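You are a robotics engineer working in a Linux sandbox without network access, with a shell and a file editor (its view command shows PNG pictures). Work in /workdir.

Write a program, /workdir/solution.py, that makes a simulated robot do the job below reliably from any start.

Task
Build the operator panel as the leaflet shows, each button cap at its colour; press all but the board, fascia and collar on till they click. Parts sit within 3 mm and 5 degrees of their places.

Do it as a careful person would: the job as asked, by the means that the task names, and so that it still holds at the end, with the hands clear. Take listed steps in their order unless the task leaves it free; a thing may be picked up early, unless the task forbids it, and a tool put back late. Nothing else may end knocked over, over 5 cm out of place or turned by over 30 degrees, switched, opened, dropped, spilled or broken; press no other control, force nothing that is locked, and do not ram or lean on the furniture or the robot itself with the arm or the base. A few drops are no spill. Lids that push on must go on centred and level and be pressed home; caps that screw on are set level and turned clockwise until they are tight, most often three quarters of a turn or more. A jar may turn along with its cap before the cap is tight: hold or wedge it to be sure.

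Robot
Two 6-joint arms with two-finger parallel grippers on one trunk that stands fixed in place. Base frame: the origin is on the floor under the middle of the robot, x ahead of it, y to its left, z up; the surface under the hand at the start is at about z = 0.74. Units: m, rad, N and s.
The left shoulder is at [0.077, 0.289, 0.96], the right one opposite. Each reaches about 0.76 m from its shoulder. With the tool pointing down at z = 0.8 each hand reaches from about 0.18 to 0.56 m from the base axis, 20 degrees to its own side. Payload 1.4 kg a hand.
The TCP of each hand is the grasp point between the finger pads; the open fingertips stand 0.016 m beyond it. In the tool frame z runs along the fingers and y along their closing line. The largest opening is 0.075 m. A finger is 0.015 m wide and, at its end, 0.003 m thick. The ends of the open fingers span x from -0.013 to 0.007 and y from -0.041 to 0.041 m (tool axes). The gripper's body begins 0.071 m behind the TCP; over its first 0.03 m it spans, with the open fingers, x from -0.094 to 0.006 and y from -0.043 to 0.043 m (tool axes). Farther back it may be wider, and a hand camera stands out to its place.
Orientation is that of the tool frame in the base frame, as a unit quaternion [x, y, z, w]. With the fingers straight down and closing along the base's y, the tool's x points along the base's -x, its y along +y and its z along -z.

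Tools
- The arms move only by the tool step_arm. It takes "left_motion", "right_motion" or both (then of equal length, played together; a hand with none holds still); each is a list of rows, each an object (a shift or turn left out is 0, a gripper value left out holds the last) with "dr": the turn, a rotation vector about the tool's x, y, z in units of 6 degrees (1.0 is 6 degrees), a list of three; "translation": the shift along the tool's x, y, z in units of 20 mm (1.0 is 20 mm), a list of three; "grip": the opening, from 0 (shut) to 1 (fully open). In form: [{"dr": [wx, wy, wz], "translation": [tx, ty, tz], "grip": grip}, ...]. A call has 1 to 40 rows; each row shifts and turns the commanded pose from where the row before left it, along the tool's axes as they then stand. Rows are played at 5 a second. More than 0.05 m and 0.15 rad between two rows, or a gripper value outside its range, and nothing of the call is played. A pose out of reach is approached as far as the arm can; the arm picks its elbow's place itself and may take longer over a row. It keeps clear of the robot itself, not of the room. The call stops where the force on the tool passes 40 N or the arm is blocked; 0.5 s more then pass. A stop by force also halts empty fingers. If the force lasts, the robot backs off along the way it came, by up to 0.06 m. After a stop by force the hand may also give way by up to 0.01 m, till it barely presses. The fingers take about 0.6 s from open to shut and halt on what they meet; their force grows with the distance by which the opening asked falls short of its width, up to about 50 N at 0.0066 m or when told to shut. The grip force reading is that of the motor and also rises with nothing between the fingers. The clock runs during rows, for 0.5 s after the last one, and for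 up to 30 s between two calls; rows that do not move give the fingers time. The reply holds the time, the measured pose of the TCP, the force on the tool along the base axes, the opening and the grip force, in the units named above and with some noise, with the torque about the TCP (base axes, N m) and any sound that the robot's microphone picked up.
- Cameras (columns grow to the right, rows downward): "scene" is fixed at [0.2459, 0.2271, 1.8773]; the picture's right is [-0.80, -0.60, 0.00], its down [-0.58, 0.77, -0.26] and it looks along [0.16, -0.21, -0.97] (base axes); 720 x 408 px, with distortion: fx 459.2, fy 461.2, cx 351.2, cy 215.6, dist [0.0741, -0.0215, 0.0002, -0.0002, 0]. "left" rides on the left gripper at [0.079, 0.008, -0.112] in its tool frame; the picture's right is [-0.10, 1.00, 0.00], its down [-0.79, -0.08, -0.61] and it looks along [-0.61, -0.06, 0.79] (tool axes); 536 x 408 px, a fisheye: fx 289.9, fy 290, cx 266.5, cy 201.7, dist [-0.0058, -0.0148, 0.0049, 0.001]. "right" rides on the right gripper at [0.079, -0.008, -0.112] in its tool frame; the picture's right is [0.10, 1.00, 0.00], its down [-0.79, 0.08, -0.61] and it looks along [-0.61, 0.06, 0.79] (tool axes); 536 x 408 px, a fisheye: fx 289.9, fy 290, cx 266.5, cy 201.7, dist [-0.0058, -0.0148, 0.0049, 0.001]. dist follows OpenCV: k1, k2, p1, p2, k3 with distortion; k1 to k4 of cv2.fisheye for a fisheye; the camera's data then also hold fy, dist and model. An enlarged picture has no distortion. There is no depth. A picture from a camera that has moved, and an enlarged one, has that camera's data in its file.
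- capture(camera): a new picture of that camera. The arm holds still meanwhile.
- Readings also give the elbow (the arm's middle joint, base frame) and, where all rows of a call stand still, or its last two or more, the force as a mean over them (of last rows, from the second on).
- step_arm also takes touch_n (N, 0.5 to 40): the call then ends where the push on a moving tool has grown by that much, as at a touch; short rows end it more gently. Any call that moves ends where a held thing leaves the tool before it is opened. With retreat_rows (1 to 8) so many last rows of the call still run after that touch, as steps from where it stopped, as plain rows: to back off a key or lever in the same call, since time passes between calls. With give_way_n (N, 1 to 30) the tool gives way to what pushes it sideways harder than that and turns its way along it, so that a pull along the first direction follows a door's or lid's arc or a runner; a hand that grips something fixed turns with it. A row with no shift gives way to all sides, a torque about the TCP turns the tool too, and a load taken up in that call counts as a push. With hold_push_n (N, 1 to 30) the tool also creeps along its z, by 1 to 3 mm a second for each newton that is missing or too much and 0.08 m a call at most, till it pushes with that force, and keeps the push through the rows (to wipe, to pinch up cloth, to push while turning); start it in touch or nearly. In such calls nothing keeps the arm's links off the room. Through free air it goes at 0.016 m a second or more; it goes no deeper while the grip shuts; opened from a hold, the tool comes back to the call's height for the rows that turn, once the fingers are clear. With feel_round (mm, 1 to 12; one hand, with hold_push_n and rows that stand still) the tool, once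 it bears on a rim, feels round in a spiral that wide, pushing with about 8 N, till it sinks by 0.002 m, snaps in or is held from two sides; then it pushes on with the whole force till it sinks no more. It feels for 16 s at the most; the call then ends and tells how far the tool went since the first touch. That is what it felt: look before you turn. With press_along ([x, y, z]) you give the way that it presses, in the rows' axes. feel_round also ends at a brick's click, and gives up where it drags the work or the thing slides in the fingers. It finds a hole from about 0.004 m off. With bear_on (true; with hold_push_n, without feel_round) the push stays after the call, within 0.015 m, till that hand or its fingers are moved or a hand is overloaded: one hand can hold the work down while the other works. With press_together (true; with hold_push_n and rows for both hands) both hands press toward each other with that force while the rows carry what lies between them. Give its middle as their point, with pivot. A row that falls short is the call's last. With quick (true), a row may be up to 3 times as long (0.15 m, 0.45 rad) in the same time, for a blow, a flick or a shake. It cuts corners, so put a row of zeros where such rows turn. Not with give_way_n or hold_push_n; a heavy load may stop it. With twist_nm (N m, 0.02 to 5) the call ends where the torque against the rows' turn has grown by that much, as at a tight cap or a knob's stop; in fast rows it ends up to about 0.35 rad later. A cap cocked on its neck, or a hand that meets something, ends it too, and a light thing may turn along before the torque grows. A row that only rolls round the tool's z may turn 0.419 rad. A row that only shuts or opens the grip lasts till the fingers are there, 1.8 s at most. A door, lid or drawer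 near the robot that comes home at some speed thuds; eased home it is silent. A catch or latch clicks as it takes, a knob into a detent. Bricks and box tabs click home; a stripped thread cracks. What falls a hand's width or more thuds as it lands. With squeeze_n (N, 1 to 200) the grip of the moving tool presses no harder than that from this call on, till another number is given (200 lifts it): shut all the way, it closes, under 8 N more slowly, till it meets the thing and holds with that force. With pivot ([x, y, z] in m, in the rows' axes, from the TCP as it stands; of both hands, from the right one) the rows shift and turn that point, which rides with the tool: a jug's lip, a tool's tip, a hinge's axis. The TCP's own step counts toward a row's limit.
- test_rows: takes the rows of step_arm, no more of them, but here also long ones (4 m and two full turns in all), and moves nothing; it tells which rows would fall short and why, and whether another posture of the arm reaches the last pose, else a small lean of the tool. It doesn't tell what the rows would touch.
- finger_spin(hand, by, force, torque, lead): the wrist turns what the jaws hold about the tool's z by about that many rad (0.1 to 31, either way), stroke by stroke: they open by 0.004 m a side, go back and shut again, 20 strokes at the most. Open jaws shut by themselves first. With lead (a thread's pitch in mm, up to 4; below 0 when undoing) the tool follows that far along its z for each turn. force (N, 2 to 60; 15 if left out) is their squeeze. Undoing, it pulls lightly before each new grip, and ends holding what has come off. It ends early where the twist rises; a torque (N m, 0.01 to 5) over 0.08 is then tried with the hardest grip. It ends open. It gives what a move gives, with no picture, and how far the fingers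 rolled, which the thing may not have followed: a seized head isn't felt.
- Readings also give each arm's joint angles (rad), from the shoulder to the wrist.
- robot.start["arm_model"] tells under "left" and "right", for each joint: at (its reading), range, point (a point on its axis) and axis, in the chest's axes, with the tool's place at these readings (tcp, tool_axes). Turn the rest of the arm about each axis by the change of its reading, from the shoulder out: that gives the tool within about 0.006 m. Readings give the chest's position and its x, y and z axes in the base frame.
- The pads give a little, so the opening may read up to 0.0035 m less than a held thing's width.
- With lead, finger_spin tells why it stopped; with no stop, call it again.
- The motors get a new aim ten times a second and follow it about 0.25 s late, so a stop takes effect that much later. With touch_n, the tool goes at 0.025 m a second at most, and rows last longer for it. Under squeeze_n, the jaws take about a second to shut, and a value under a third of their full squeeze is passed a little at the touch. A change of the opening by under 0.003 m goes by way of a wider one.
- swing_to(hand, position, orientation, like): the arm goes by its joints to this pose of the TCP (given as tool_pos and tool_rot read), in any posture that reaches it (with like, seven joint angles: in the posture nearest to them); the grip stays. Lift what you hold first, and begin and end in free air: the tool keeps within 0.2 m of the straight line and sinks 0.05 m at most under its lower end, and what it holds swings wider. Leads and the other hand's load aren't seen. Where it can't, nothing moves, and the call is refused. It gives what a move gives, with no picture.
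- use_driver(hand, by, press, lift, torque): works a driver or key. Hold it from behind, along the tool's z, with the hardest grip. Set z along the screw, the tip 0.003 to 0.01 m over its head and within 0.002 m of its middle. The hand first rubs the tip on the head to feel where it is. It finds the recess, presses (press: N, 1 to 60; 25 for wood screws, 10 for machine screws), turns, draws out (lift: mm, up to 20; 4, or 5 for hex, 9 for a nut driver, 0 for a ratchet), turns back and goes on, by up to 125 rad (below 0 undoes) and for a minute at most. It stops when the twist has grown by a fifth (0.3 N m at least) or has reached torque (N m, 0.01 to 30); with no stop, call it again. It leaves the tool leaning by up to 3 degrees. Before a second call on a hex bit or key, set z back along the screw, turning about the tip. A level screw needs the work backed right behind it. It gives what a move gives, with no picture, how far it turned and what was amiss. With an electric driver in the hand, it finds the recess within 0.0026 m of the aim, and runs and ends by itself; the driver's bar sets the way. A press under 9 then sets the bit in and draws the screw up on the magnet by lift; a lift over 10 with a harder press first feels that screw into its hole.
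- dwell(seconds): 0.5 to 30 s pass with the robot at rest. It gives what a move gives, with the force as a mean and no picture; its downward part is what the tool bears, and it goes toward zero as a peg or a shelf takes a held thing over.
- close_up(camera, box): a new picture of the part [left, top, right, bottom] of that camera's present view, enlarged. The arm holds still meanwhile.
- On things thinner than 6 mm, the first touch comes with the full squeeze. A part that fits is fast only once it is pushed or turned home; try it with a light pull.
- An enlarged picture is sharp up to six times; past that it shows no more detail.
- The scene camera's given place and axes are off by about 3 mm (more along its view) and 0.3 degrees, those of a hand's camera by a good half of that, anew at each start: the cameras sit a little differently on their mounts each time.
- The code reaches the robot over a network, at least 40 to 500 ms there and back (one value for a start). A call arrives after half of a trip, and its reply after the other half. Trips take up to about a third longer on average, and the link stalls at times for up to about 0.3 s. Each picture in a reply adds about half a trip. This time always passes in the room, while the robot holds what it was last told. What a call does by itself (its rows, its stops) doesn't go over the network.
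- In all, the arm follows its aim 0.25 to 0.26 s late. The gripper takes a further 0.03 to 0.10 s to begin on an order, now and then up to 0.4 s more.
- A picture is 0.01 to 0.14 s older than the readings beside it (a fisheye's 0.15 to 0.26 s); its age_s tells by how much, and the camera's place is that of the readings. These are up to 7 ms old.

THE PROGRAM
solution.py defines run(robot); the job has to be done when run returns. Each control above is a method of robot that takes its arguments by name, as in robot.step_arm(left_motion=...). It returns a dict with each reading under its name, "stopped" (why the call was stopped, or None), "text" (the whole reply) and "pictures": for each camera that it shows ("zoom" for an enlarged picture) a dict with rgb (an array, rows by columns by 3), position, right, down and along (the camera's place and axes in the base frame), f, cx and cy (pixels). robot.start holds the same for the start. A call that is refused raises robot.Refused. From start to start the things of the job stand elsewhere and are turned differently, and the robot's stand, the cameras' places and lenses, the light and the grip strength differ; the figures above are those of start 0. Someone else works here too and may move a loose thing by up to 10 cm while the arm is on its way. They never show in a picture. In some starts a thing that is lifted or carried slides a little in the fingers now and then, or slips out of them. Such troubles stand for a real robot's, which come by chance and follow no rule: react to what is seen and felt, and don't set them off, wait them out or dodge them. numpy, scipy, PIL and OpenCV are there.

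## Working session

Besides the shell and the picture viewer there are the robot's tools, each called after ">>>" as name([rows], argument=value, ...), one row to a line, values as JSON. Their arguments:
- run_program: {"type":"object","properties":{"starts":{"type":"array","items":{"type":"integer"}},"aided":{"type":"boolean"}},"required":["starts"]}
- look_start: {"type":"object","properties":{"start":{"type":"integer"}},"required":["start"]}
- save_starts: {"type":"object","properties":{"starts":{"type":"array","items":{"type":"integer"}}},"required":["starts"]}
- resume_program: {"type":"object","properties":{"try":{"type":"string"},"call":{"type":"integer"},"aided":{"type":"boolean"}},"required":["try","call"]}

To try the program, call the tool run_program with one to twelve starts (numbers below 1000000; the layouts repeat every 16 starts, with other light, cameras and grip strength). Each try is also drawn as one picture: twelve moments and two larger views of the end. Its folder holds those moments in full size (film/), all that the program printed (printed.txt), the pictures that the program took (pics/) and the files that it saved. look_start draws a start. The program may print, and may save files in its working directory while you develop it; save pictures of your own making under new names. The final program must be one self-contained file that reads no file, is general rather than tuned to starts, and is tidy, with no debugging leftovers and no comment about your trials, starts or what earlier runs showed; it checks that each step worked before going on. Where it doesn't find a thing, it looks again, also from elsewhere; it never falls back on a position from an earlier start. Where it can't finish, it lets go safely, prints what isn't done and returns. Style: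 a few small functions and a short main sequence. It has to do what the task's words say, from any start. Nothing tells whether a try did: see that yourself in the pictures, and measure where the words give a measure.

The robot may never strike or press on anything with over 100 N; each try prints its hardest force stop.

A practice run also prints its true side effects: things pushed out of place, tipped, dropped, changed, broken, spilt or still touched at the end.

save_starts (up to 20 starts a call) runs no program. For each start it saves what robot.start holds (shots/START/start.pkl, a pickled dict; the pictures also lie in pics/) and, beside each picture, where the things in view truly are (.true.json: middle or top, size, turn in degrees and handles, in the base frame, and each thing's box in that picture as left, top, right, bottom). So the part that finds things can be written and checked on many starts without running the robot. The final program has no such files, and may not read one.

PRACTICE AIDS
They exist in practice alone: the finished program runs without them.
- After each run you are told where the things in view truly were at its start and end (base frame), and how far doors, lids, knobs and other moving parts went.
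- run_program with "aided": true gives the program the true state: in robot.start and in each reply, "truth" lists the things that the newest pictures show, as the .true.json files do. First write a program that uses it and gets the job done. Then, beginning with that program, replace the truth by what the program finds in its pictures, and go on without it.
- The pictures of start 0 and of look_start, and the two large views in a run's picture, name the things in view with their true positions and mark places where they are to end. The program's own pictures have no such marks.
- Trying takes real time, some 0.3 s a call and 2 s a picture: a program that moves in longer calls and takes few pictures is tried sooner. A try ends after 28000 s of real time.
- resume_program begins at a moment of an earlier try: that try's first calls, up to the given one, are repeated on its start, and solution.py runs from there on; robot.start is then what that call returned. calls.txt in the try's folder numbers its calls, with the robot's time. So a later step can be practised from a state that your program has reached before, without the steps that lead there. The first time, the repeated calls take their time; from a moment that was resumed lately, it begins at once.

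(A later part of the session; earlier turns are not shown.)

View /workdir/v/a.png

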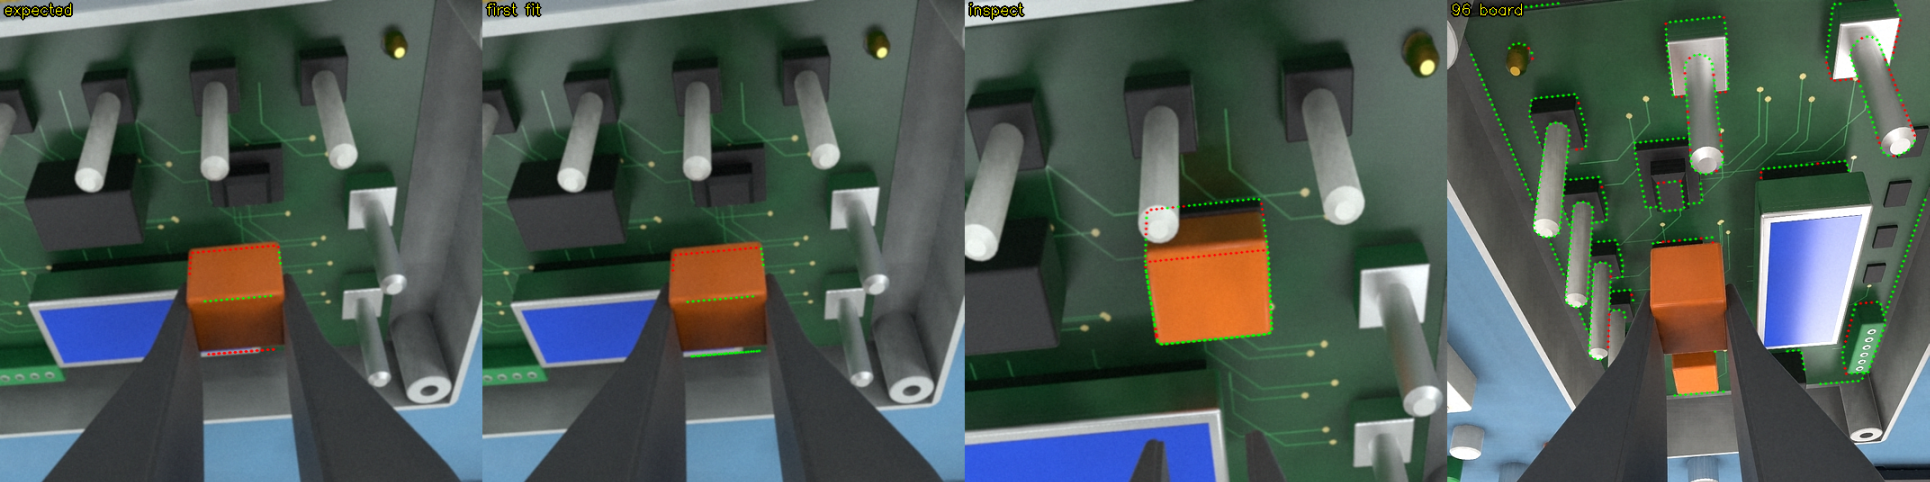

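```bash
cd /workdir && wc -l src/*
```

```text
   87 src/1_geom.py
  114 src/2_kin.py
  143 src/3_shapes.py
  241 src/4_vision.py
  183 src/5_arm.py
  272 src/6_survey.py
  303 src/7_plan.py
  357 src/8_skills.py
  234 src/9_main.py
 1934 total
```

```bash
cd /workdir && cat src/8_skills*
```

```text
# ---------------------------------------------------------------- moving among the things

SAFE = 92


def outside(arm, width):
    """Points on the hand and on what it holds, in the tool's frame."""
    points, spread = FINE_HAND
    hold = arm.hold
    load = [apply(inv(hold.tool), np.r_[underside(hold.thing, 0), hold.thing.points[::9]])] if hold else []
    return np.vstack([points[::3] + spread[::3] * max(arm.width, width or 0), *load])


def is_free(arm, relief, poses, points):
    """Tells whether the tool can be at all of some poses."""
    return ((arm.calibration.joints(poses)[1] > 0).all() and relief.cost(apply(poses, points)).max() == 0
            and arm.calibration.clearance(poses, points).min() > -5)


def drawn_back(arm, pose, back, lean):
    """A pose moved toward the arm's base, with the fingers leaning farther out by some degrees."""
    x, y = (inv(arm.base) @ pose @ WRIST)[:2, 3]
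    axes = shift(*pose[:3, 3]) @ turn('z', np.arctan2(y, x))
    return axes @ shift(-back) @ turn('y', -lean * DEG) @ inv(axes) @ pose


def raised(arm, relief, pose, points):
    """A pose near another in which hand and load pass over everything but the leaflet."""
    back, lean = np.mgrid[-60:200:20, -20:21:10].reshape(2, -1)
    poses = drawn_back(arm, pose, back, lean)
    poses = shift(z=np.maximum(SAFE - apply(poses, points)[..., 2].min(1), 0)) @ poses
    order = np.argsort(abs(back) + 3 * abs(lean) + 1000 * np.maximum(0.15 - arm.calibration.joints(poses)[1], 0))
    free = (k for k in order[:30] if is_free(arm, relief, sweep(arm.base, pose, poses[k], 15), points))
    return poses[next(free, order[0])]


def ways_between(arm, start, end):
    """Detours from one raised pose to another: none at first, then ever nearer in or farther out."""
    for back in (0, 40, -40, 80, -80, 120, 160):
        ways = [(arm.base - pose @ WRIST)[:2, 3] for pose in (start, end)]
        yield [shift(*way / norm(way) * back, abs(back) / 4) @ pose for way, pose in zip(ways, (start, end))]


def pass_over(arm, bench, target, width=None):
    """Moves up, over and down to a pose in free air."""
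    relief = Relief(bench, bench.others(arm.hold and arm.hold.thing))
    points = outside(arm, width)
    start, end = (raised(arm, relief, pose, points) for pose in (arm.pose, target))
    free = (way for way in ways_between(arm, start, end) if is_free(arm, relief, sweep(arm.base, *way, 20), points))
    arm.go(start, *next(free, ()), end, target, step=25 if arm.hold else 35, width=width)


def park(arm, bench):
    parking = arm.station(*PARKED)
    if norm((arm.pose - parking)[:3, 3]) > 40:
        pass_over(arm, bench, parking)


def travel(arm, bench, target, width=None):
    park(arm.other, bench)
    pass_over(arm, bench, target, width)


def lookouts(arms, bench, point):
    """Brings a hand to one lookout after another, first those that show a point best."""
    def distance(lookout):
        arm, pose = lookout
        return norm(arm.fisheye(point, pose) - (268, 150)) + norm((pose @ arm.mount)[:3, 3] - point)

    stations = [(arm, arm.station(*station)) for arm in arms for station in SURVEY + SECOND_SURVEY]
    for arm, pose in sorted(stations, key=distance):
        travel(arm, bench, pose, OPEN)
        yield arm


def search(arms, bench, point):
    """Looks over the table, first round a point, until nothing is missing."""
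    if bench.missing():
        for arm in lookouts(arms, bench, point):
            bench.scan(arm)
            if not bench.missing():
                break


# ---------------------------------------------------------------- picking and placing

STANDING = np.array([10, 10, 3, 0.006, 0.006, 0.1])
GRIPPED = np.array([1, 0.5, 0.8, 0.01, 0.02, 0.01])
SLID = np.array([6, 0.7, 6, 0.02, 0.25, 0.02])
SHIFTED = np.array([3, 3, 2.5, 0.005, 0.005, 0.01])
LOOSE_FIT = np.array([0.8, 0.8, 0.3, 0.001, 0.001, 0.005])
SEATED = np.array([2, 2, 4, 0.03, 0.03, 0.03])


class Hold:
    """A part in the hand; tool is the tool's pose in the part's frame."""

    def __init__(self, thing, tool, width):
        self.thing, self.tool, self.width = thing, tool, width
        self.in_doubt = False

    def grasp(self):
        return Grasp(self.tool[None], np.array([self.width]), np.zeros(1))


def steepness(eye, thing):
    """The sine of the angle at which a camera looks down on a part."""
    way = eye - thing.centre()
    return way[..., 2] / norm(way, axis=-1)


def share_shown(eye, thing, others):
    """The share of a part's upper half that no other thing hides."""
    points = apply(thing.pose, np.r_[ring(0, 0, thing.size[2], *thing.size[:2] / 2, 2),
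                                     ring(0, 0, thing.size[2] / 2, *thing.size[:2] / 2, 2)])
    covered = [hidden(apply(inv(other.pose), points), apply(inv(other.pose), eye), other.boxes).any(1)
               for other in others]
    return 1 - np.any(covered, 0).mean()


def vantage(arm, bench, thing, hover):
    """The pose nearest to one over a part that shows it unhidden and from well above."""
    back, up, lean = np.mgrid[0:160:20, 0:200:20, 0:-41:-10].reshape(3, -1)
    poses = shift(z=up) @ drawn_back(arm, hover, back, lean)
    eyes, pixels = (poses @ arm.mount)[:, :3, 3], arm.fisheye([thing.centre()], poses)[:, 0]
    good = ((arm.calibration.joints(poses)[1] > 0.03) & (steepness(eyes, thing) > 0.4)
            & ((pixels > (80, 60)) & (pixels < (456, 230))).all(1))
    others = bench.others(thing)
    relief, points = Relief(bench, others), outside(arm, OPEN)
    for k in np.argsort(back + up - 3 * lean):
        shown = good[k] and share_shown(eyes[k], thing, others) > 0.7
        if shown and (k == 0 or is_free(arm, relief, poses[[k]], points)):
            return poses[k]
    return hover


def sight(arm, bench, thing):
    """Where a close look, or else a wider one, finds a loose part."""
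    others = bench.others(thing)
    eye = (arm.pose @ arm.mount)[:3, 3]
    if share_shown(eye, thing, others) < 0.4:
        return thing.pose
    spread = STANDING * [1, 1, 1, 1, 1, 0.01 if thing.round and thing.tipped != 1 else 1]
    ground = thing.pose @ inv(thing.rest(thing.tipped))
    way = (thing.centre() - eye) / norm(thing.centre() - eye)
    guesses = shift(*np.outer(way, (0, -4, 4, -8, 8))) @ thing.pose
    for margin, least in ((14, 0.6 if steepness(eye, thing) > 0.3 else 0.4), (40, 0.7)):
        view = arm.look(thing.body(), margin)
        guess = view.search(thing.pieces, guesses, 0.6 * margin, others)
        seen, quality, _ = view.fit(thing.pieces, guess, spread, others, axes=ground, prior=thing.pose)
        if quality > least:
            return seen
    raise Lost(f'the {thing} is not where it was', thing)


def come_over(bench, move, height):
    """Looks at a part and brings the open hand over it. Tells if it lies as the transfer needs it."""
    arm, thing, tool = move.arm, move.thing, move.turn @ move.grasp.tool
    askew = not thing.round and abs(move.turn[0, 1]) > 0.1
    lookout = vantage(arm, bench, thing, shift(z=height) @ thing.pose @ tool)
    travel(arm, bench, lookout, move.grasp.opening + 4 * askew)
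    thing.pose = sight(arm, bench, thing)
    if norm((thing.pose - move.start)[:2, 3]) > 6 or arm.calibration.joints(thing.pose @ tool)[1] < -0.02:
        thing.pose = shift(z=(move.start - thing.pose)[2, 3]) @ thing.pose
        return False
    hover = shift(z=height) @ thing.pose @ tool
    if norm((lookout - hover)[:3, 3]) > 12:
        pass_over(arm, bench, hover)
        thing.pose = sight(arm, bench, thing)
    return True


def reach_round(bench, move, above):
    """Lowers the open fingers round a part, with a last look just above it; returns the pose aimed at."""
    arm, thing, tool = move.arm, move.thing, move.turn @ move.grasp.tool
    for _ in range(4):
        arm.lower(shift(z=above) @ thing.pose @ tool)
        thing.pose = sight(arm, bench, thing)
        if arm.lower(thing.pose @ tool):
            return thing.pose @ tool
        arm.rise(above + 20)
    raise Trouble(f'the fingers did not get down to the {thing}')


def pick(bench, move):
    """Takes up a part; or tells that it lies otherwise than planned for."""
    arm, thing, grasp = move.arm, move.thing, move.grasp
    above = max(thing.body()[:, 2].max() + 6 - apply(move.start @ grasp.tool, [0, 0, 16])[2], 14)
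    if not come_over(bench, move, above + 20):
        return False
    tool = reach_round(bench, move, above)
    arm.grip(0)
    if not -4.5 < arm.width - grasp.width < 1.5:
        let_go(arm, grasp.width)
        raise Trouble(f'the {thing} was not gripped')
    arm.sounds.clear()
    miss = untwist(inv(tool @ PAD) @ arm.pose @ PAD) * [1, 0, 1, 0, 1, 0]
    arm.hold = Hold(thing, grasp.tool @ PAD @ twist(miss) @ inv(PAD), arm.width)
    arm.rise(30)
    return True


def let_go(arm, width):
    arm.hold = None
    arm.grip(width + PLAY)
    arm.rise(40)


def check_hold(view, bench, hold):
    """Measures how the part sits in the fingers, which it may have slid in."""
    thing = hold.thing
    others, pad, expected = bench.others(thing), view.tool @ PAD, view.tool @ inv(hold.tool)
    seen, quality, _ = view.fit(thing.pieces, expected, GRIPPED, others, axes=pad)
    if quality < 0.8:
        leans = np.linspace(-0.36, 0.36, 25 if thing.big else 7)
        guess = view.search(thing.pieces, pad @ turn('y', leans) @ inv(pad) @ expected, 8, others)
        slid, better, _ = view.fit(thing.pieces, guess, SLID, others, axes=pad, prior=expected)
        if better > max(quality + 0.1, 0.5 if thing.big else 0.7):
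            seen, quality = slid, better
    thing.pose = seen if quality > 0.4 else expected
    hold.tool = inv(thing.pose) @ view.tool
    hold.in_doubt = quality < 0.5 and steepness(view.eye, thing) > 0.25


def joined(things):
    """The pieces of some things, in the frame of the first."""
    return [(apply(inv(things[0].pose) @ thing.pose, points), shade, solid)
            for thing in things for points, shade, solid in thing.pieces]


def move_along(things, pose):
    """Gives the first of some things a new pose, and the others with it."""
    change = level(pose, things[0].pose[2, 3]) @ inv(things[0].pose)
    for thing in things:
        thing.pose = change @ thing.pose


def find_shift(view, landmarks, point, others):
    """How some things that belong together lie shifted from where they were, seen near a point.

    Their poses take up the level part of that shift. They have some play among each other,
    so the first of them has the last word.
    """
    main, home, pieces = landmarks[0], landmarks[0].pose, joined(landmarks)
    if len(view.outline(pieces, home, others)[0]) < 40:
        return np.eye(4)
    seen, quality, _ = view.fit(pieces, view.search(pieces, [home], 8, others), SHIFTED, others,
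                                axes=shift(*point), prior=home)
    move_along(landmarks, seen if quality > 0.35 else home)
    exact, alone, _ = view.fit(main.pieces, seen, LOOSE_FIT, [*others, *landmarks[1:]], axes=shift(*point))
    if quality < 0.35 or max(quality, alone) < 0.55:
        raise Trouble(f'the {main.kind} is not where it was')
    return (exact if alone > 0.55 else seen) @ inv(home)


def line_up(arm, bench, pose, landmarks):
    """Looks at the held part and at a pose among some landmarks; returns that pose as it is seen."""
    hold, thing = arm.hold, arm.hold.thing
    view = arm.look(np.r_[apply(pose, thing.points), apply(arm.pose @ inv(hold.tool), thing.points)], 35)
    check_hold(view, bench, hold)
    return find_shift(view, landmarks, pose[:3, 3], [thing]) @ pose if landmarks else pose


def enter(arm, pose, entry, force):
    """Lowers the held part into a pose, and presses it home once it has entered. Tells if it got there."""
    tool, point = pose @ arm.hold.tool, inv(arm.hold.tool)[:3, 3]
    inside = shift(z=entry - 5 if force else -4) @ tool
    arm.go(shift(z=entry + 13) @ tool, step=8)
    arm.lower(shift(z=entry + 2) @ tool)
    arm.lower(inside)
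    if entry and not arm.hold.thing.big and arm.height_over(tool) > (entry - 2.5 if force else 2.5):
        arm.press(shift(z=-2) @ arm.pose, point, 4)
        if not force:
            arm.lower(inside)
    if force and arm.height_over(tool) < entry - 2.5:
        arm.press_home(np.clip(arm.height_over(tool) + 1, 0, 11), point, force)
    return arm.clicked() or arm.height_over(tool) < (2.5 if entry else 7)


def place(arm, bench, pose, landmarks=(), entry=0, force=0):
    """Puts the held part into a pose among some landmarks and lets it go.

    Where it catches on a rim, it is lifted and, if it is well seen in the hand, tried at the likeliest spot beside.
    """
    hold, anchor = arm.hold, landmarks[0] if landmarks else bench.one('rack')
    offset = inv(anchor.pose) @ pose
    spots = np.mgrid[-5:5.1:0.5, -5:5.1:0.5].reshape(2, -1).T
    chances = np.exp(-(spots ** 2).sum(1) / 8)
    for _ in range(10):
        aside = shift(*spots[chances.argmax()])
        travel(arm, bench, aside @ shift(z=entry + 22) @ anchor.pose @ offset @ hold.tool)
        seen = line_up(arm, bench, anchor.pose @ offset, landmarks)
        if entry and not arm.reaches(seen @ hold.tool):
            raise Trouble(f'the {hold.thing} cannot be brought to its place as it sits in the fingers')
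        if enter(arm, aside @ seen, entry, force):
            hold.thing.pose = anchor.pose @ offset
            return let_go(arm, hold.width)
        missed = (arm.pose @ inv(hold.tool) - seen)[:3, 3]
        chances *= 1 - 0.95 * np.exp(-((spots - missed[:2]) ** 2).sum(1) / 5)
        arm.rise(entry + 30 - missed[2])
        if hold.in_doubt:
            break
    raise Trouble(f'the {hold.thing} did not go into its place')


def put_aside(bench, move):
    """Sets the held part on the table, or an upright rivet in the rack."""
    if move.thing.kind == 'rivet' and tilt(move.end) < 0.5:
        place(move.arm, bench, move.end, [bench.one('rack')], 15)
    else:
        place(move.arm, bench, move.end)
        move.thing.settle()


def set_down(arm, bench):
    """Lowers the held part onto a free place on the table till it rests there, and lets it go."""
    hold = arm.hold
    _, move = plan(bench, [arm], hold.thing, None, hold=hold)
    if not move:
        raise Trouble(f'there is no free place for the {hold.thing}')
    travel(arm, bench, shift(z=30) @ move.end @ hold.tool)
    enter(arm, line_up(arm, bench, move.end, ()), 0, 0)
    hold.thing.pose = move.end
    let_go(arm, hold.width)


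def thumb(arms, bench, thing, landmarks, force):
    """Presses a part home from above with the fingertips. Returns the arm that did it."""
    presses = grasps_of(thing, presses_of(thing))
    costs = costs_at(arms, Relief(bench, bench.others(thing)), thing, presses, thing.pose) + presses.cost
    if costs.min() == np.inf:
        raise Trouble(f'the {thing} cannot be pressed')
    n, a, k = np.unravel_index(costs.argmin(), costs.shape)
    arm, tool = arms[a], turns_of(thing)[n] @ presses.tool[k]
    travel(arm, bench, shift(z=28) @ thing.pose @ tool, presses.opening[k])
    arm.sounds.clear()
    goal = inspect(arm, thing, landmarks, 9) @ tool
    arm.lower(shift(z=-3) @ goal)
    arm.press_home(np.clip(arm.height_over(goal) + 2, 0, 8), apply(inv(tool), thing.middle * 2), force)
    arm.rise(35)
    return arm


def inspect(arm, thing, landmarks, most=3):
    """Makes sure that a part stands over its place on the panel, no higher than most; returns that place."""
    view = arm.look(thing.body(), 30)
    before = thing.pose
    place = find_shift(view, [*landmarks, thing], before[:3, 3], []) @ before
    guess = view.search(thing.pieces, [place], most, landmarks) if most > 3 else place
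    seen, quality, _ = view.fit(thing.pieces, guess, SEATED, landmarks, prior=place)
    error = inv(place) @ seen
    if quality < 0.5 or norm(error[:2, 3]) > 2.5 or abs(apply(error, underside(thing, 0))[:, 2] - 0.5).max() > most:
        thing.pose = thing.pose @ error
        raise Trouble(f'the {thing} does not sit in its place')
    return place
```

```bash
cd /workdir && cat src/9_main* src/3_shapes*
```

```text
# ---------------------------------------------------------------- the job

class Seat:
    """A place on the panel: the part it takes, what carries it, and how it is entered.

    entry is the height at which the part first meets the panel; force is 0 if it doesn't click.
    """

    def __init__(self, kind, base, offset, entry, force):
        self.kind, self.base, self.offset, self.entry, self.force = kind, base, offset, entry, force
        self.colour, self.done = None, False

    def __str__(self):
        return f'{self.colour} cap' if self.colour else self.kind

    def pose(self, bench):
        return bench.one(self.base).pose @ shift(*self.offset)

    def goals(self, bench):
        """The poses in which a part may be let go. The window may lean on its near edge."""
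        leans = np.array([0, 5, 10, 15] if self.kind == 'window' else [0]) * DEG
        return self.pose(bench) @ shift(0, -24, 6) @ turn('x', leans) @ shift(0, 24, -6)

    def takes(self, thing):
        return thing.loose and thing.kind == self.kind and self.colour in (None, thing.colour)


def steps_of_leaflet():
    return [
        [Seat('board', 'housing', (0, 0, 12), 28, 0)],
        [Seat('screen', 'board', (*DISPLAY, 10.3), 5.7, 8)],
        [Seat('relay', 'board', (x, y, 5.4), 7.6, 12) for x, y in RELAYS],
        [Seat('fascia', 'housing', (0, 0, 35), 26, 0)],
        [Seat('rivet', 'fascia', (x, y, -2), 15, 6) for x, y in CORNERS],
        [Seat('window', 'fascia', (*DISPLAY, 6.4), 6, 8)],
        [Seat('cap', 'board', (x, -47, 36.9), 8.5, 13) for x in CAP_XS],
        [Seat('knob', 'board', (x, y, 36.9), 8.5, 10) for x, y in POTS],
        [Seat('collar', 'board', (*POST, 35.2), 18, 0)],
        [Seat('mushroom', 'board', (*POST, 45), 9, 15)]]


def cleared(arms, bench, move):
    """A transfer, or the one that first has to take something out of its way."""
    keep_free = np.zeros((0, 3))
    for _ in range(4):
        if not move.blockers:
            return move
        blocker, keep_free = move.blockers[0], np.r_[keep_free, move.room]
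        cost, move = plan(bench, arms, blocker, None, keep_free)
        if cost == np.inf:
            break
    raise Trouble(f'the {blocker} cannot be taken out of the way')


def next_transfer(arms, bench, seats):
    """Shares out the parts among some seats; returns one seat and the next transfer toward it."""
    parts = [thing for thing in bench.things if any(seat.takes(thing) for seat in seats)]
    for part in parts:
        if part.tipped:
            return None, cleared(arms, bench, plan_righting(bench, arms, part))
    plans = {(i, j): plan(bench, arms, part, seat.goals(bench))
             for i, seat in enumerate(seats) for j, part in enumerate(parts) if seat.takes(part)}
    costs = np.full((len(seats), len(parts)), 99.0)
    for pair, (cost, _) in plans.items():
        costs[pair] = min(cost, 99)
    pairs = [pair for pair in zip(*linear_sum_assignment(costs)) if costs[pair] < 99]
    if not pairs:
        raise Trouble(f'no {seats[0].kind} can be brought to its place')
    pair = min(pairs, key=lambda pair: costs[pair])
    return seats[pair[0]], cleared(arms, bench, plans[pair][1])


def early_transfer(arms, bench, seats):
    """A transfer for a part that the growing panel would hem in, if there is one."""
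    home = bench.one('housing').pose
    panel = [Thing(seat.kind, home @ shift(*seat.offset)) for seat in seats if seat.base == 'housing']
    for thing in [thing for thing in bench.things if thing.loose and not thing.big]:
        now, later = (pick_costs(arms, Relief(bench, bench.others(thing) + more), thing, grasps_of(thing))[1].min()
                      for more in ([], panel))
        if later > now + TRANSFER:
            cost, move = plan(bench, arms, thing, None, apply(home @ shift(y=100), underside(panel[-1], 50)))
            if cost < np.inf:
                return cleared(arms, bench, move)
    return None


def read_colours(arms, bench, seats):
    """Gives each cap's seat the colour of the bar under it on the fascia."""
    names = [cap.colour for cap in bench.all('cap')]
    bars = [[(seat.offset[0] + x, -68.6, 13) for x in range(-7, 8)] for seat in seats]
    fascia = bench.one('fascia')
    for arm in lookouts(arms, bench, apply(fascia.pose, [0, -68, 13])):
        view = arm.look(fascia.body(), 5)
        seen, quality, _ = view.fit(fascia.pieces, view.search(fascia.pieces, [fascia.pose], 8), SHIFTED)
        pixels = view.pixels(apply(seen, bars))
        masks = dict(view.colours, blue=view.colours['blue'] | view.colours['bench'])
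        shares = np.array([view.at(np.float32(masks[name]), pixels).mean(1) for name in names])
        caps, places = linear_sum_assignment(shares, maximize=True)
        if quality > 0.5 and len(caps) == len(seats) and shares[caps, places].min() > 0.5:
            for cap, k in zip(caps, places):
                seats[k].colour = names[cap]
            return
    raise Trouble('the colours on the fascia could not be matched with the caps')


def fit_part(arms, bench, move, seat):
    """Puts the held part into its seat and makes sure that it is home."""
    arm, thing = move.arm, move.thing
    leaning = tilt(move.end) > 0.01
    landmarks = sorted(bench.panel(), key=lambda part: part.kind != seat.base)
    place(arm, bench, move.end, landmarks, seat.entry, 0 if leaning else seat.force)
    if seat.force and not arm.clicked():
        thing.pose = seat.pose(bench)
        arm = thumb(arms, bench, thing, landmarks, seat.force)
    if not (seat.force and arm.clicked()):
        inspect(arm, thing, landmarks)
    thing.loose, seat.done = False, True


def find_panel(arms, bench):
    """Looks where the housing and what is on it stand now."""
    panel = bench.panel()
    for arm in islice(lookouts(arms, bench, panel[0].centre()), 6):
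        view = arm.look(panel[0].body(), 100)
        patches = [rectangle(view, blob, 20) for blob in blobs(~view.colours['bench'] & ~view.hand, 2000)]
        guesses = [T @ turn('z', np.pi * (T[0, 1] < 0)) for T, length, _ in patches if 200 < length < 360]
        for guess in [panel[0].pose, *guesses]:
            seen, quality, _ = view.locate(joined(panel), guess, RESTING, 40, tries=3)
            if quality > 0.6:
                return move_along(panel, seen)
    raise Trouble('the housing was not found again')


def free_hands(arms, bench):
    """Sets down a part that is still held, and forgets one that has slipped out."""
    for arm in [arm for arm in arms if arm.hold]:
        arm.wait()
        if arm.still_holds():
            set_down(arm, bench)
        else:
            bench.things.remove(arm.hold.thing)
            arm.hold = None


def recover(arms, bench, trouble, afresh):
    """After a trouble, empties the hands and brings what is known of the table up to date."""
    point = max(arms, key=lambda arm: norm((arm.pose - arm.station(*PARKED))[:3, 3])).pose[:3, 3] * [1, 1, 0]
    free_hands(arms, bench)
    if isinstance(trouble, Lost):
        bench.things.remove(trouble.thing)
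    else:
        find_panel(arms, bench)
    if afresh:
        bench.forget_table()
    search(arms, bench, point)


def persist(arms, bench, work):
    """Does a piece of work, and tries it again after a trouble, now and then with a fresh look at everything."""
    trouble = None
    for attempt in range(7):
        try:
            if trouble:
                recover(arms, bench, trouble, attempt in (3, 5))
            return work()
        except (Trouble, arms[0].robot.Refused) as error:
            trouble = error
            print(f'{error}; looking again')
    raise trouble


def carry_out(arms, bench, move, seat=None):
    """Does a transfer; tells whether that filled the seat. After a trouble, other grasps are preferred."""
    pose = move.start
    try:
        if not pick(bench, move):
            return False
        pose = move.end
        if move.final:
            fit_part(arms, bench, move, seat)
        else:
            put_aside(bench, move)
    except Trouble:
        bench.failures.append(pose @ move.grasp.tool)
        raise
    return move.final


def make_room(arms, bench, seats):
    """Fetches the parts that the growing panel would hem in."""
    for _ in range(12):
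        move = early_transfer(arms, bench, seats)
        if not move:
            break
        carry_out(arms, bench, move)


def fill_seat(arms, bench, seats):
    """Fills one of the open seats of a step, by as many transfers as that takes."""
    if seats[0].kind == 'cap' and not seats[0].colour:
        read_colours(arms, bench, seats)
    for _ in range(12):
        seat, move = next_transfer(arms, bench, [seat for seat in seats if not seat.done])
        if carry_out(arms, bench, move, seat):
            return
    raise Trouble(f'no {seats[0].kind} got to its place')


def build(arms, bench, steps):
    """Takes the steps in their order. However that ends, the hands are emptied and taken clear."""
    try:
        search(arms, bench, bench.one('housing').centre())
        persist(arms, bench, partial(make_room, arms, bench, sum(steps, [])))
        for step in steps:
            for _ in step:
                persist(arms, bench, partial(fill_seat, arms, bench, step))
    finally:
        free_hands(arms, bench)
        for arm in arms:
            park(arm, bench)


def run(robot):
    steps = steps_of_leaflet()
    try:
        arms = [Arm(robot, side) for side in BASES]
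        arms[0].other, arms[1].other = arms[::-1]
        build(arms, first_look(arms), steps)
    except (Trouble, robot.Refused) as error:
        print(f'Stopped: {error}')
    left = [str(seat) for step in steps for seat in step if not seat.done]
    print('Not fitted: ' + ', '.join(left) if left else 'The panel is built.')


# ---------------------------------------------------------------- shapes

DARKER, EITHER, LIGHTER, UNSEEN = -1, 0, 1, None
CAP_XS = (-70, -42, -14, 14, 42, 70)
CORNERS = ((-108, 63), (108, 63), (108, -63), (-108, -63))
POTS = ((-85, 32), (-85, -8))
RELAYS = ((-48, -19), (44, -19))
RACK_XS = (-66, -22, 22, 66)
POST = (75, 18)
DISPLAY = (-12, 22)


def ring(x, y, z, hx, hy=None, r=None):
    """A level outline: a circle of radius hx, or a rectangle with corners of radius r."""
    hy, r = (hx, hx) if hy is None else (hy, r or 0)
    angle = (np.arange(4)[:, None] + np.linspace(0, 1, 9 if r > 1 else 2)) * np.pi / 2
    sx, sy = np.array([[1, -1, -1, 1], [1, 1, -1, -1]])[..., None]
    return np.stack([x + sx * (hx - r) + r * np.cos(angle), y + sy * (hy - r) + r * np.sin(angle),
                     z + 0 * angle], -1).reshape(-1, 3)


def line(shade, *outline):
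    """A visible outline, with the shade of its inside against its outside."""
    return ring(*outline), shade, False


def block(shade, x, y, heights, *size):
    """A solid prism. It shows its silhouette and hides what lies behind it."""
    return np.vstack([ring(x, y, z, *size) for z in heights]), shade, True


def lathe(shade, x, y, *profile):
    """A convex solid of revolution through (height, radius) pairs."""
    return np.vstack([ring(x, y, z, r) for z, r in profile]), shade, True


def frame(heights, hx, hy, x0, x1, y0, y1):
    """Four solid bars between a rectangle and an opening in it."""
    spans = ((-hx, x0, -hy, hy), (x1, hx, -hy, hy), (x0, x1, -hy, y0), (x0, x1, y1, hy))
    return [block(UNSEEN, (a + b) / 2, (c + d) / 2, heights, (b - a) / 2, (d - c) / 2)
            for a, b, c, d in spans]


def silhouette(solid):
    """The outline of a solid that is hollow or made of other pieces."""
    return solid[0], solid[1], False


SHAPES = {
    'housing': [
        silhouette(block(EITHER, 0, 0, (2.6, 40), 120, 75, 5)),
        line(LIGHTER, 0, 0, 40, 120, 75, 5), line(DARKER, 0, 0, 40, 117, 72, 1),
        *frame((0, 40), 120, 75, -117, 117, -72, 72), block(UNSEEN, 0, 0, (0, 5), 117, 72),
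        block(UNSEEN, 0, 84, (12, 29), 7.5, 9),
        *[piece for x, y in CORNERS for piece in (
            line(LIGHTER, x, y, 40, 8), line(DARKER, x, y, 40, 3), block(UNSEEN, x, y, (0, 39.5), 7))],
        *[line(EITHER, x, y, 11.6, 4.7) for x, y in ((-88, 52), (0, 52), (88, 52), (0, -52))],
        *[lathe(EITHER, x, -52, (11.6, 2), (19.6, 2), (21.6, 0.8)) for x in (-88, 88)]],
    'rack': [
        block(EITHER, 0, 0, (0.6, 18), 90, 14, 3), line(LIGHTER, 0, 0, 18, 90, 14, 3),
        *[line(DARKER, x, 0, 18, 3.45) for x in RACK_XS]],
    'leaflet': [block(UNSEEN, 0, 108 + z / 5, (z, z + 24), 214, 112 - z / 5) for z in range(0, 312, 24)],
    'board': [
        block(EITHER, 0, 0, (0, 2), 98, 64, 1.5),
        *[line(EITHER, x, -52, 2, 2.9) for x in (-88, 88)],
        *[piece for x in CAP_XS for piece in (
            block(EITHER, x, -47, (2, 8.9), 6, 6),
            lathe(LIGHTER, x, -47, (8.9, 3), (44.4, 3), (46, 1.4)))],
        *[piece for x, y in POTS for piece in (
            block(EITHER, x, y, (2, 10.7), 7, 7),
            lathe(EITHER, x, y, (10.7, 3.4), (44.4, 3.4), (46, 1.8)))],
        block(EITHER, *POST, (2, 19.6), 12, 12),
        lathe(EITHER, *POST, (19.6, 7.7), (52, 7.7), (54, 5.7)),
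        block(EITHER, -2, -18, (2, 22), 15, 10.5), block(EITHER, 50, 55, (2, 12.7), 20, 5),
        block(EITHER, *DISPLAY, (2, 9.7), 33, 13), block(UNSEEN, *DISPLAY, (9.7, 16), 28, 8.5),
        *[piece for x, y in RELAYS for piece in (
            block(EITHER, x, y, (2, 5.6), 11, 9), line(LIGHTER, x, y, 13.6, 5.5, 3.5),
            block(UNSEEN, x, y, (5.6, 13), 6, 4))]],
    'fascia': [
        silhouette(block(DARKER, 0, 0, (5, 13), 120, 75, 5)),
        *frame((5, 13), 120, 75, -50, 26, 4, 40),
        line(EITHER, *DISPLAY, 13, 38, 18), line(EITHER, *POST, 13, 9.1),
        *[line(DARKER, x, y, 13, 3.5) for x, y in CORNERS],
        *[line(EITHER, x, y, 13, 4.2) for x, y in POTS],
        *[piece for x in CAP_XS for piece in (
            line(DARKER, x, -47, 13, 4), line(LIGHTER, x, -68.6, 13, 9.3, 1.8))]],
    'screen': [block(EITHER, 0, 0, (0.5, 15), 36, 15.8, 1.2), line(EITHER, 0, 0, 15.3, 33.5, 13)],
    'relay': [block(EITHER, 0, 0, (1, 19.3), 11, 8.9, 0.6), line(EITHER, 0, 0, 19.3, 11, 8.9, 1.1)],
    'rivet': [lathe(EITHER, 0, 0, (15.2, 7), (24.5, 7), (26, 5.9)), line(EITHER, 0, 0, 26, 5.9),
              lathe(EITHER, 0, 0, (0, 1.3), (2.35, 2.8), (15.2, 2.8))],
    'window': [block(EITHER, 0, 0, (6.4, 15), 44.1, 24.05, 3), line(LIGHTER, 0, 0, 15, 44.1, 24.05, 3),
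               line(DARKER, 0, 0, 15, 34, 14), block(UNSEEN, 0, 0, (0.5, 6.4), 37, 17)],
    'cap': [lathe(EITHER, 0, 0, (0.7, 9.05), (15.3, 9.05), (16.6, 8.05)), line(EITHER, 0, 0, 16.6, 8.05),
            line(DARKER, 0, 0, 0.7, 3.3)],
    'knob': [lathe(EITHER, 0, 0, (0.8, 11.05), (16.2, 11.05), (18.4, 10.1)), line(EITHER, 0, 0, 18.4, 10.1),
             line(DARKER, 0, 0, 0.8, 3.7)],
    'collar': [block(EITHER, 0, 0, (1.2, 9.6), 22), line(LIGHTER, 0, 0, 9.6, 22), line(DARKER, 0, 0, 9.6, 8.5)],
    'mushroom': [lathe(EITHER, 0, 0, (10, 18), (19, 18), (21.7, 16)), line(EITHER, 0, 0, 21.7, 16),
                 block(EITHER, 0, 0, (0.4, 10), 12)],
}
TOPPLERS = ('rivet', 'cap', 'knob')
SYMMETRY = {'housing': 1, 'leaflet': 1, 'board': 1, 'fascia': 1, 'rack': 2, 'screen': 2, 'relay': 2, 'window': 2}


class Thing:
    """Something on the table, with the pose at which it was last seen."""

    def __init__(self, kind, pose, colour=None):
        self.kind, self.pose, self.colour = kind, pose, colour
        self.pieces = SHAPES[kind]
        self.solids = [points for points, _, solid in self.pieces if solid]
        self.points = np.vstack(self.solids)
        self.boxes = np.array([[points.min(0), points.max(0)] for points in self.solids])
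        self.size = self.points.max(0) * [2, 2, 1]
        self.middle = np.array([0, 0, self.size[2] / 2])
        self.round, self.big = kind not in SYMMETRY, self.size[0] > 100
        self.sureness = 0
        self.loose = kind not in ('housing', 'rack', 'leaflet')

    def __str__(self):
        return f'{self.colour} cap' if self.kind == 'cap' else self.kind

    def body(self):
        return apply(self.pose, self.points)

    def centre(self):
        return apply(self.pose, self.middle)

    @property
    def tipped(self):
        """The quarter turns from upright: 1 for a part on its side, 2 for one upside down."""
        return round(tilt(self.pose) / QUARTER)

    def rest(self, quarters):
        """The part's pose over a place on the table when it is tipped by some quarter turns."""
        return shift(z=self.size[(2, 0, 2)[quarters]] / 2) @ turn('y', quarters * QUARTER) @ shift(*-self.middle)

    def settle(self):
        """Takes the part to have come to rest on the table from about its present pose."""
        yaw = np.arctan2(self.pose[1, 2], self.pose[0, 2]) if self.tipped == 1 else heading(self.pose)
        self.pose = shift(*self.centre()[:2]) @ turn('z', yaw) @ self.rest(self.tipped)
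```

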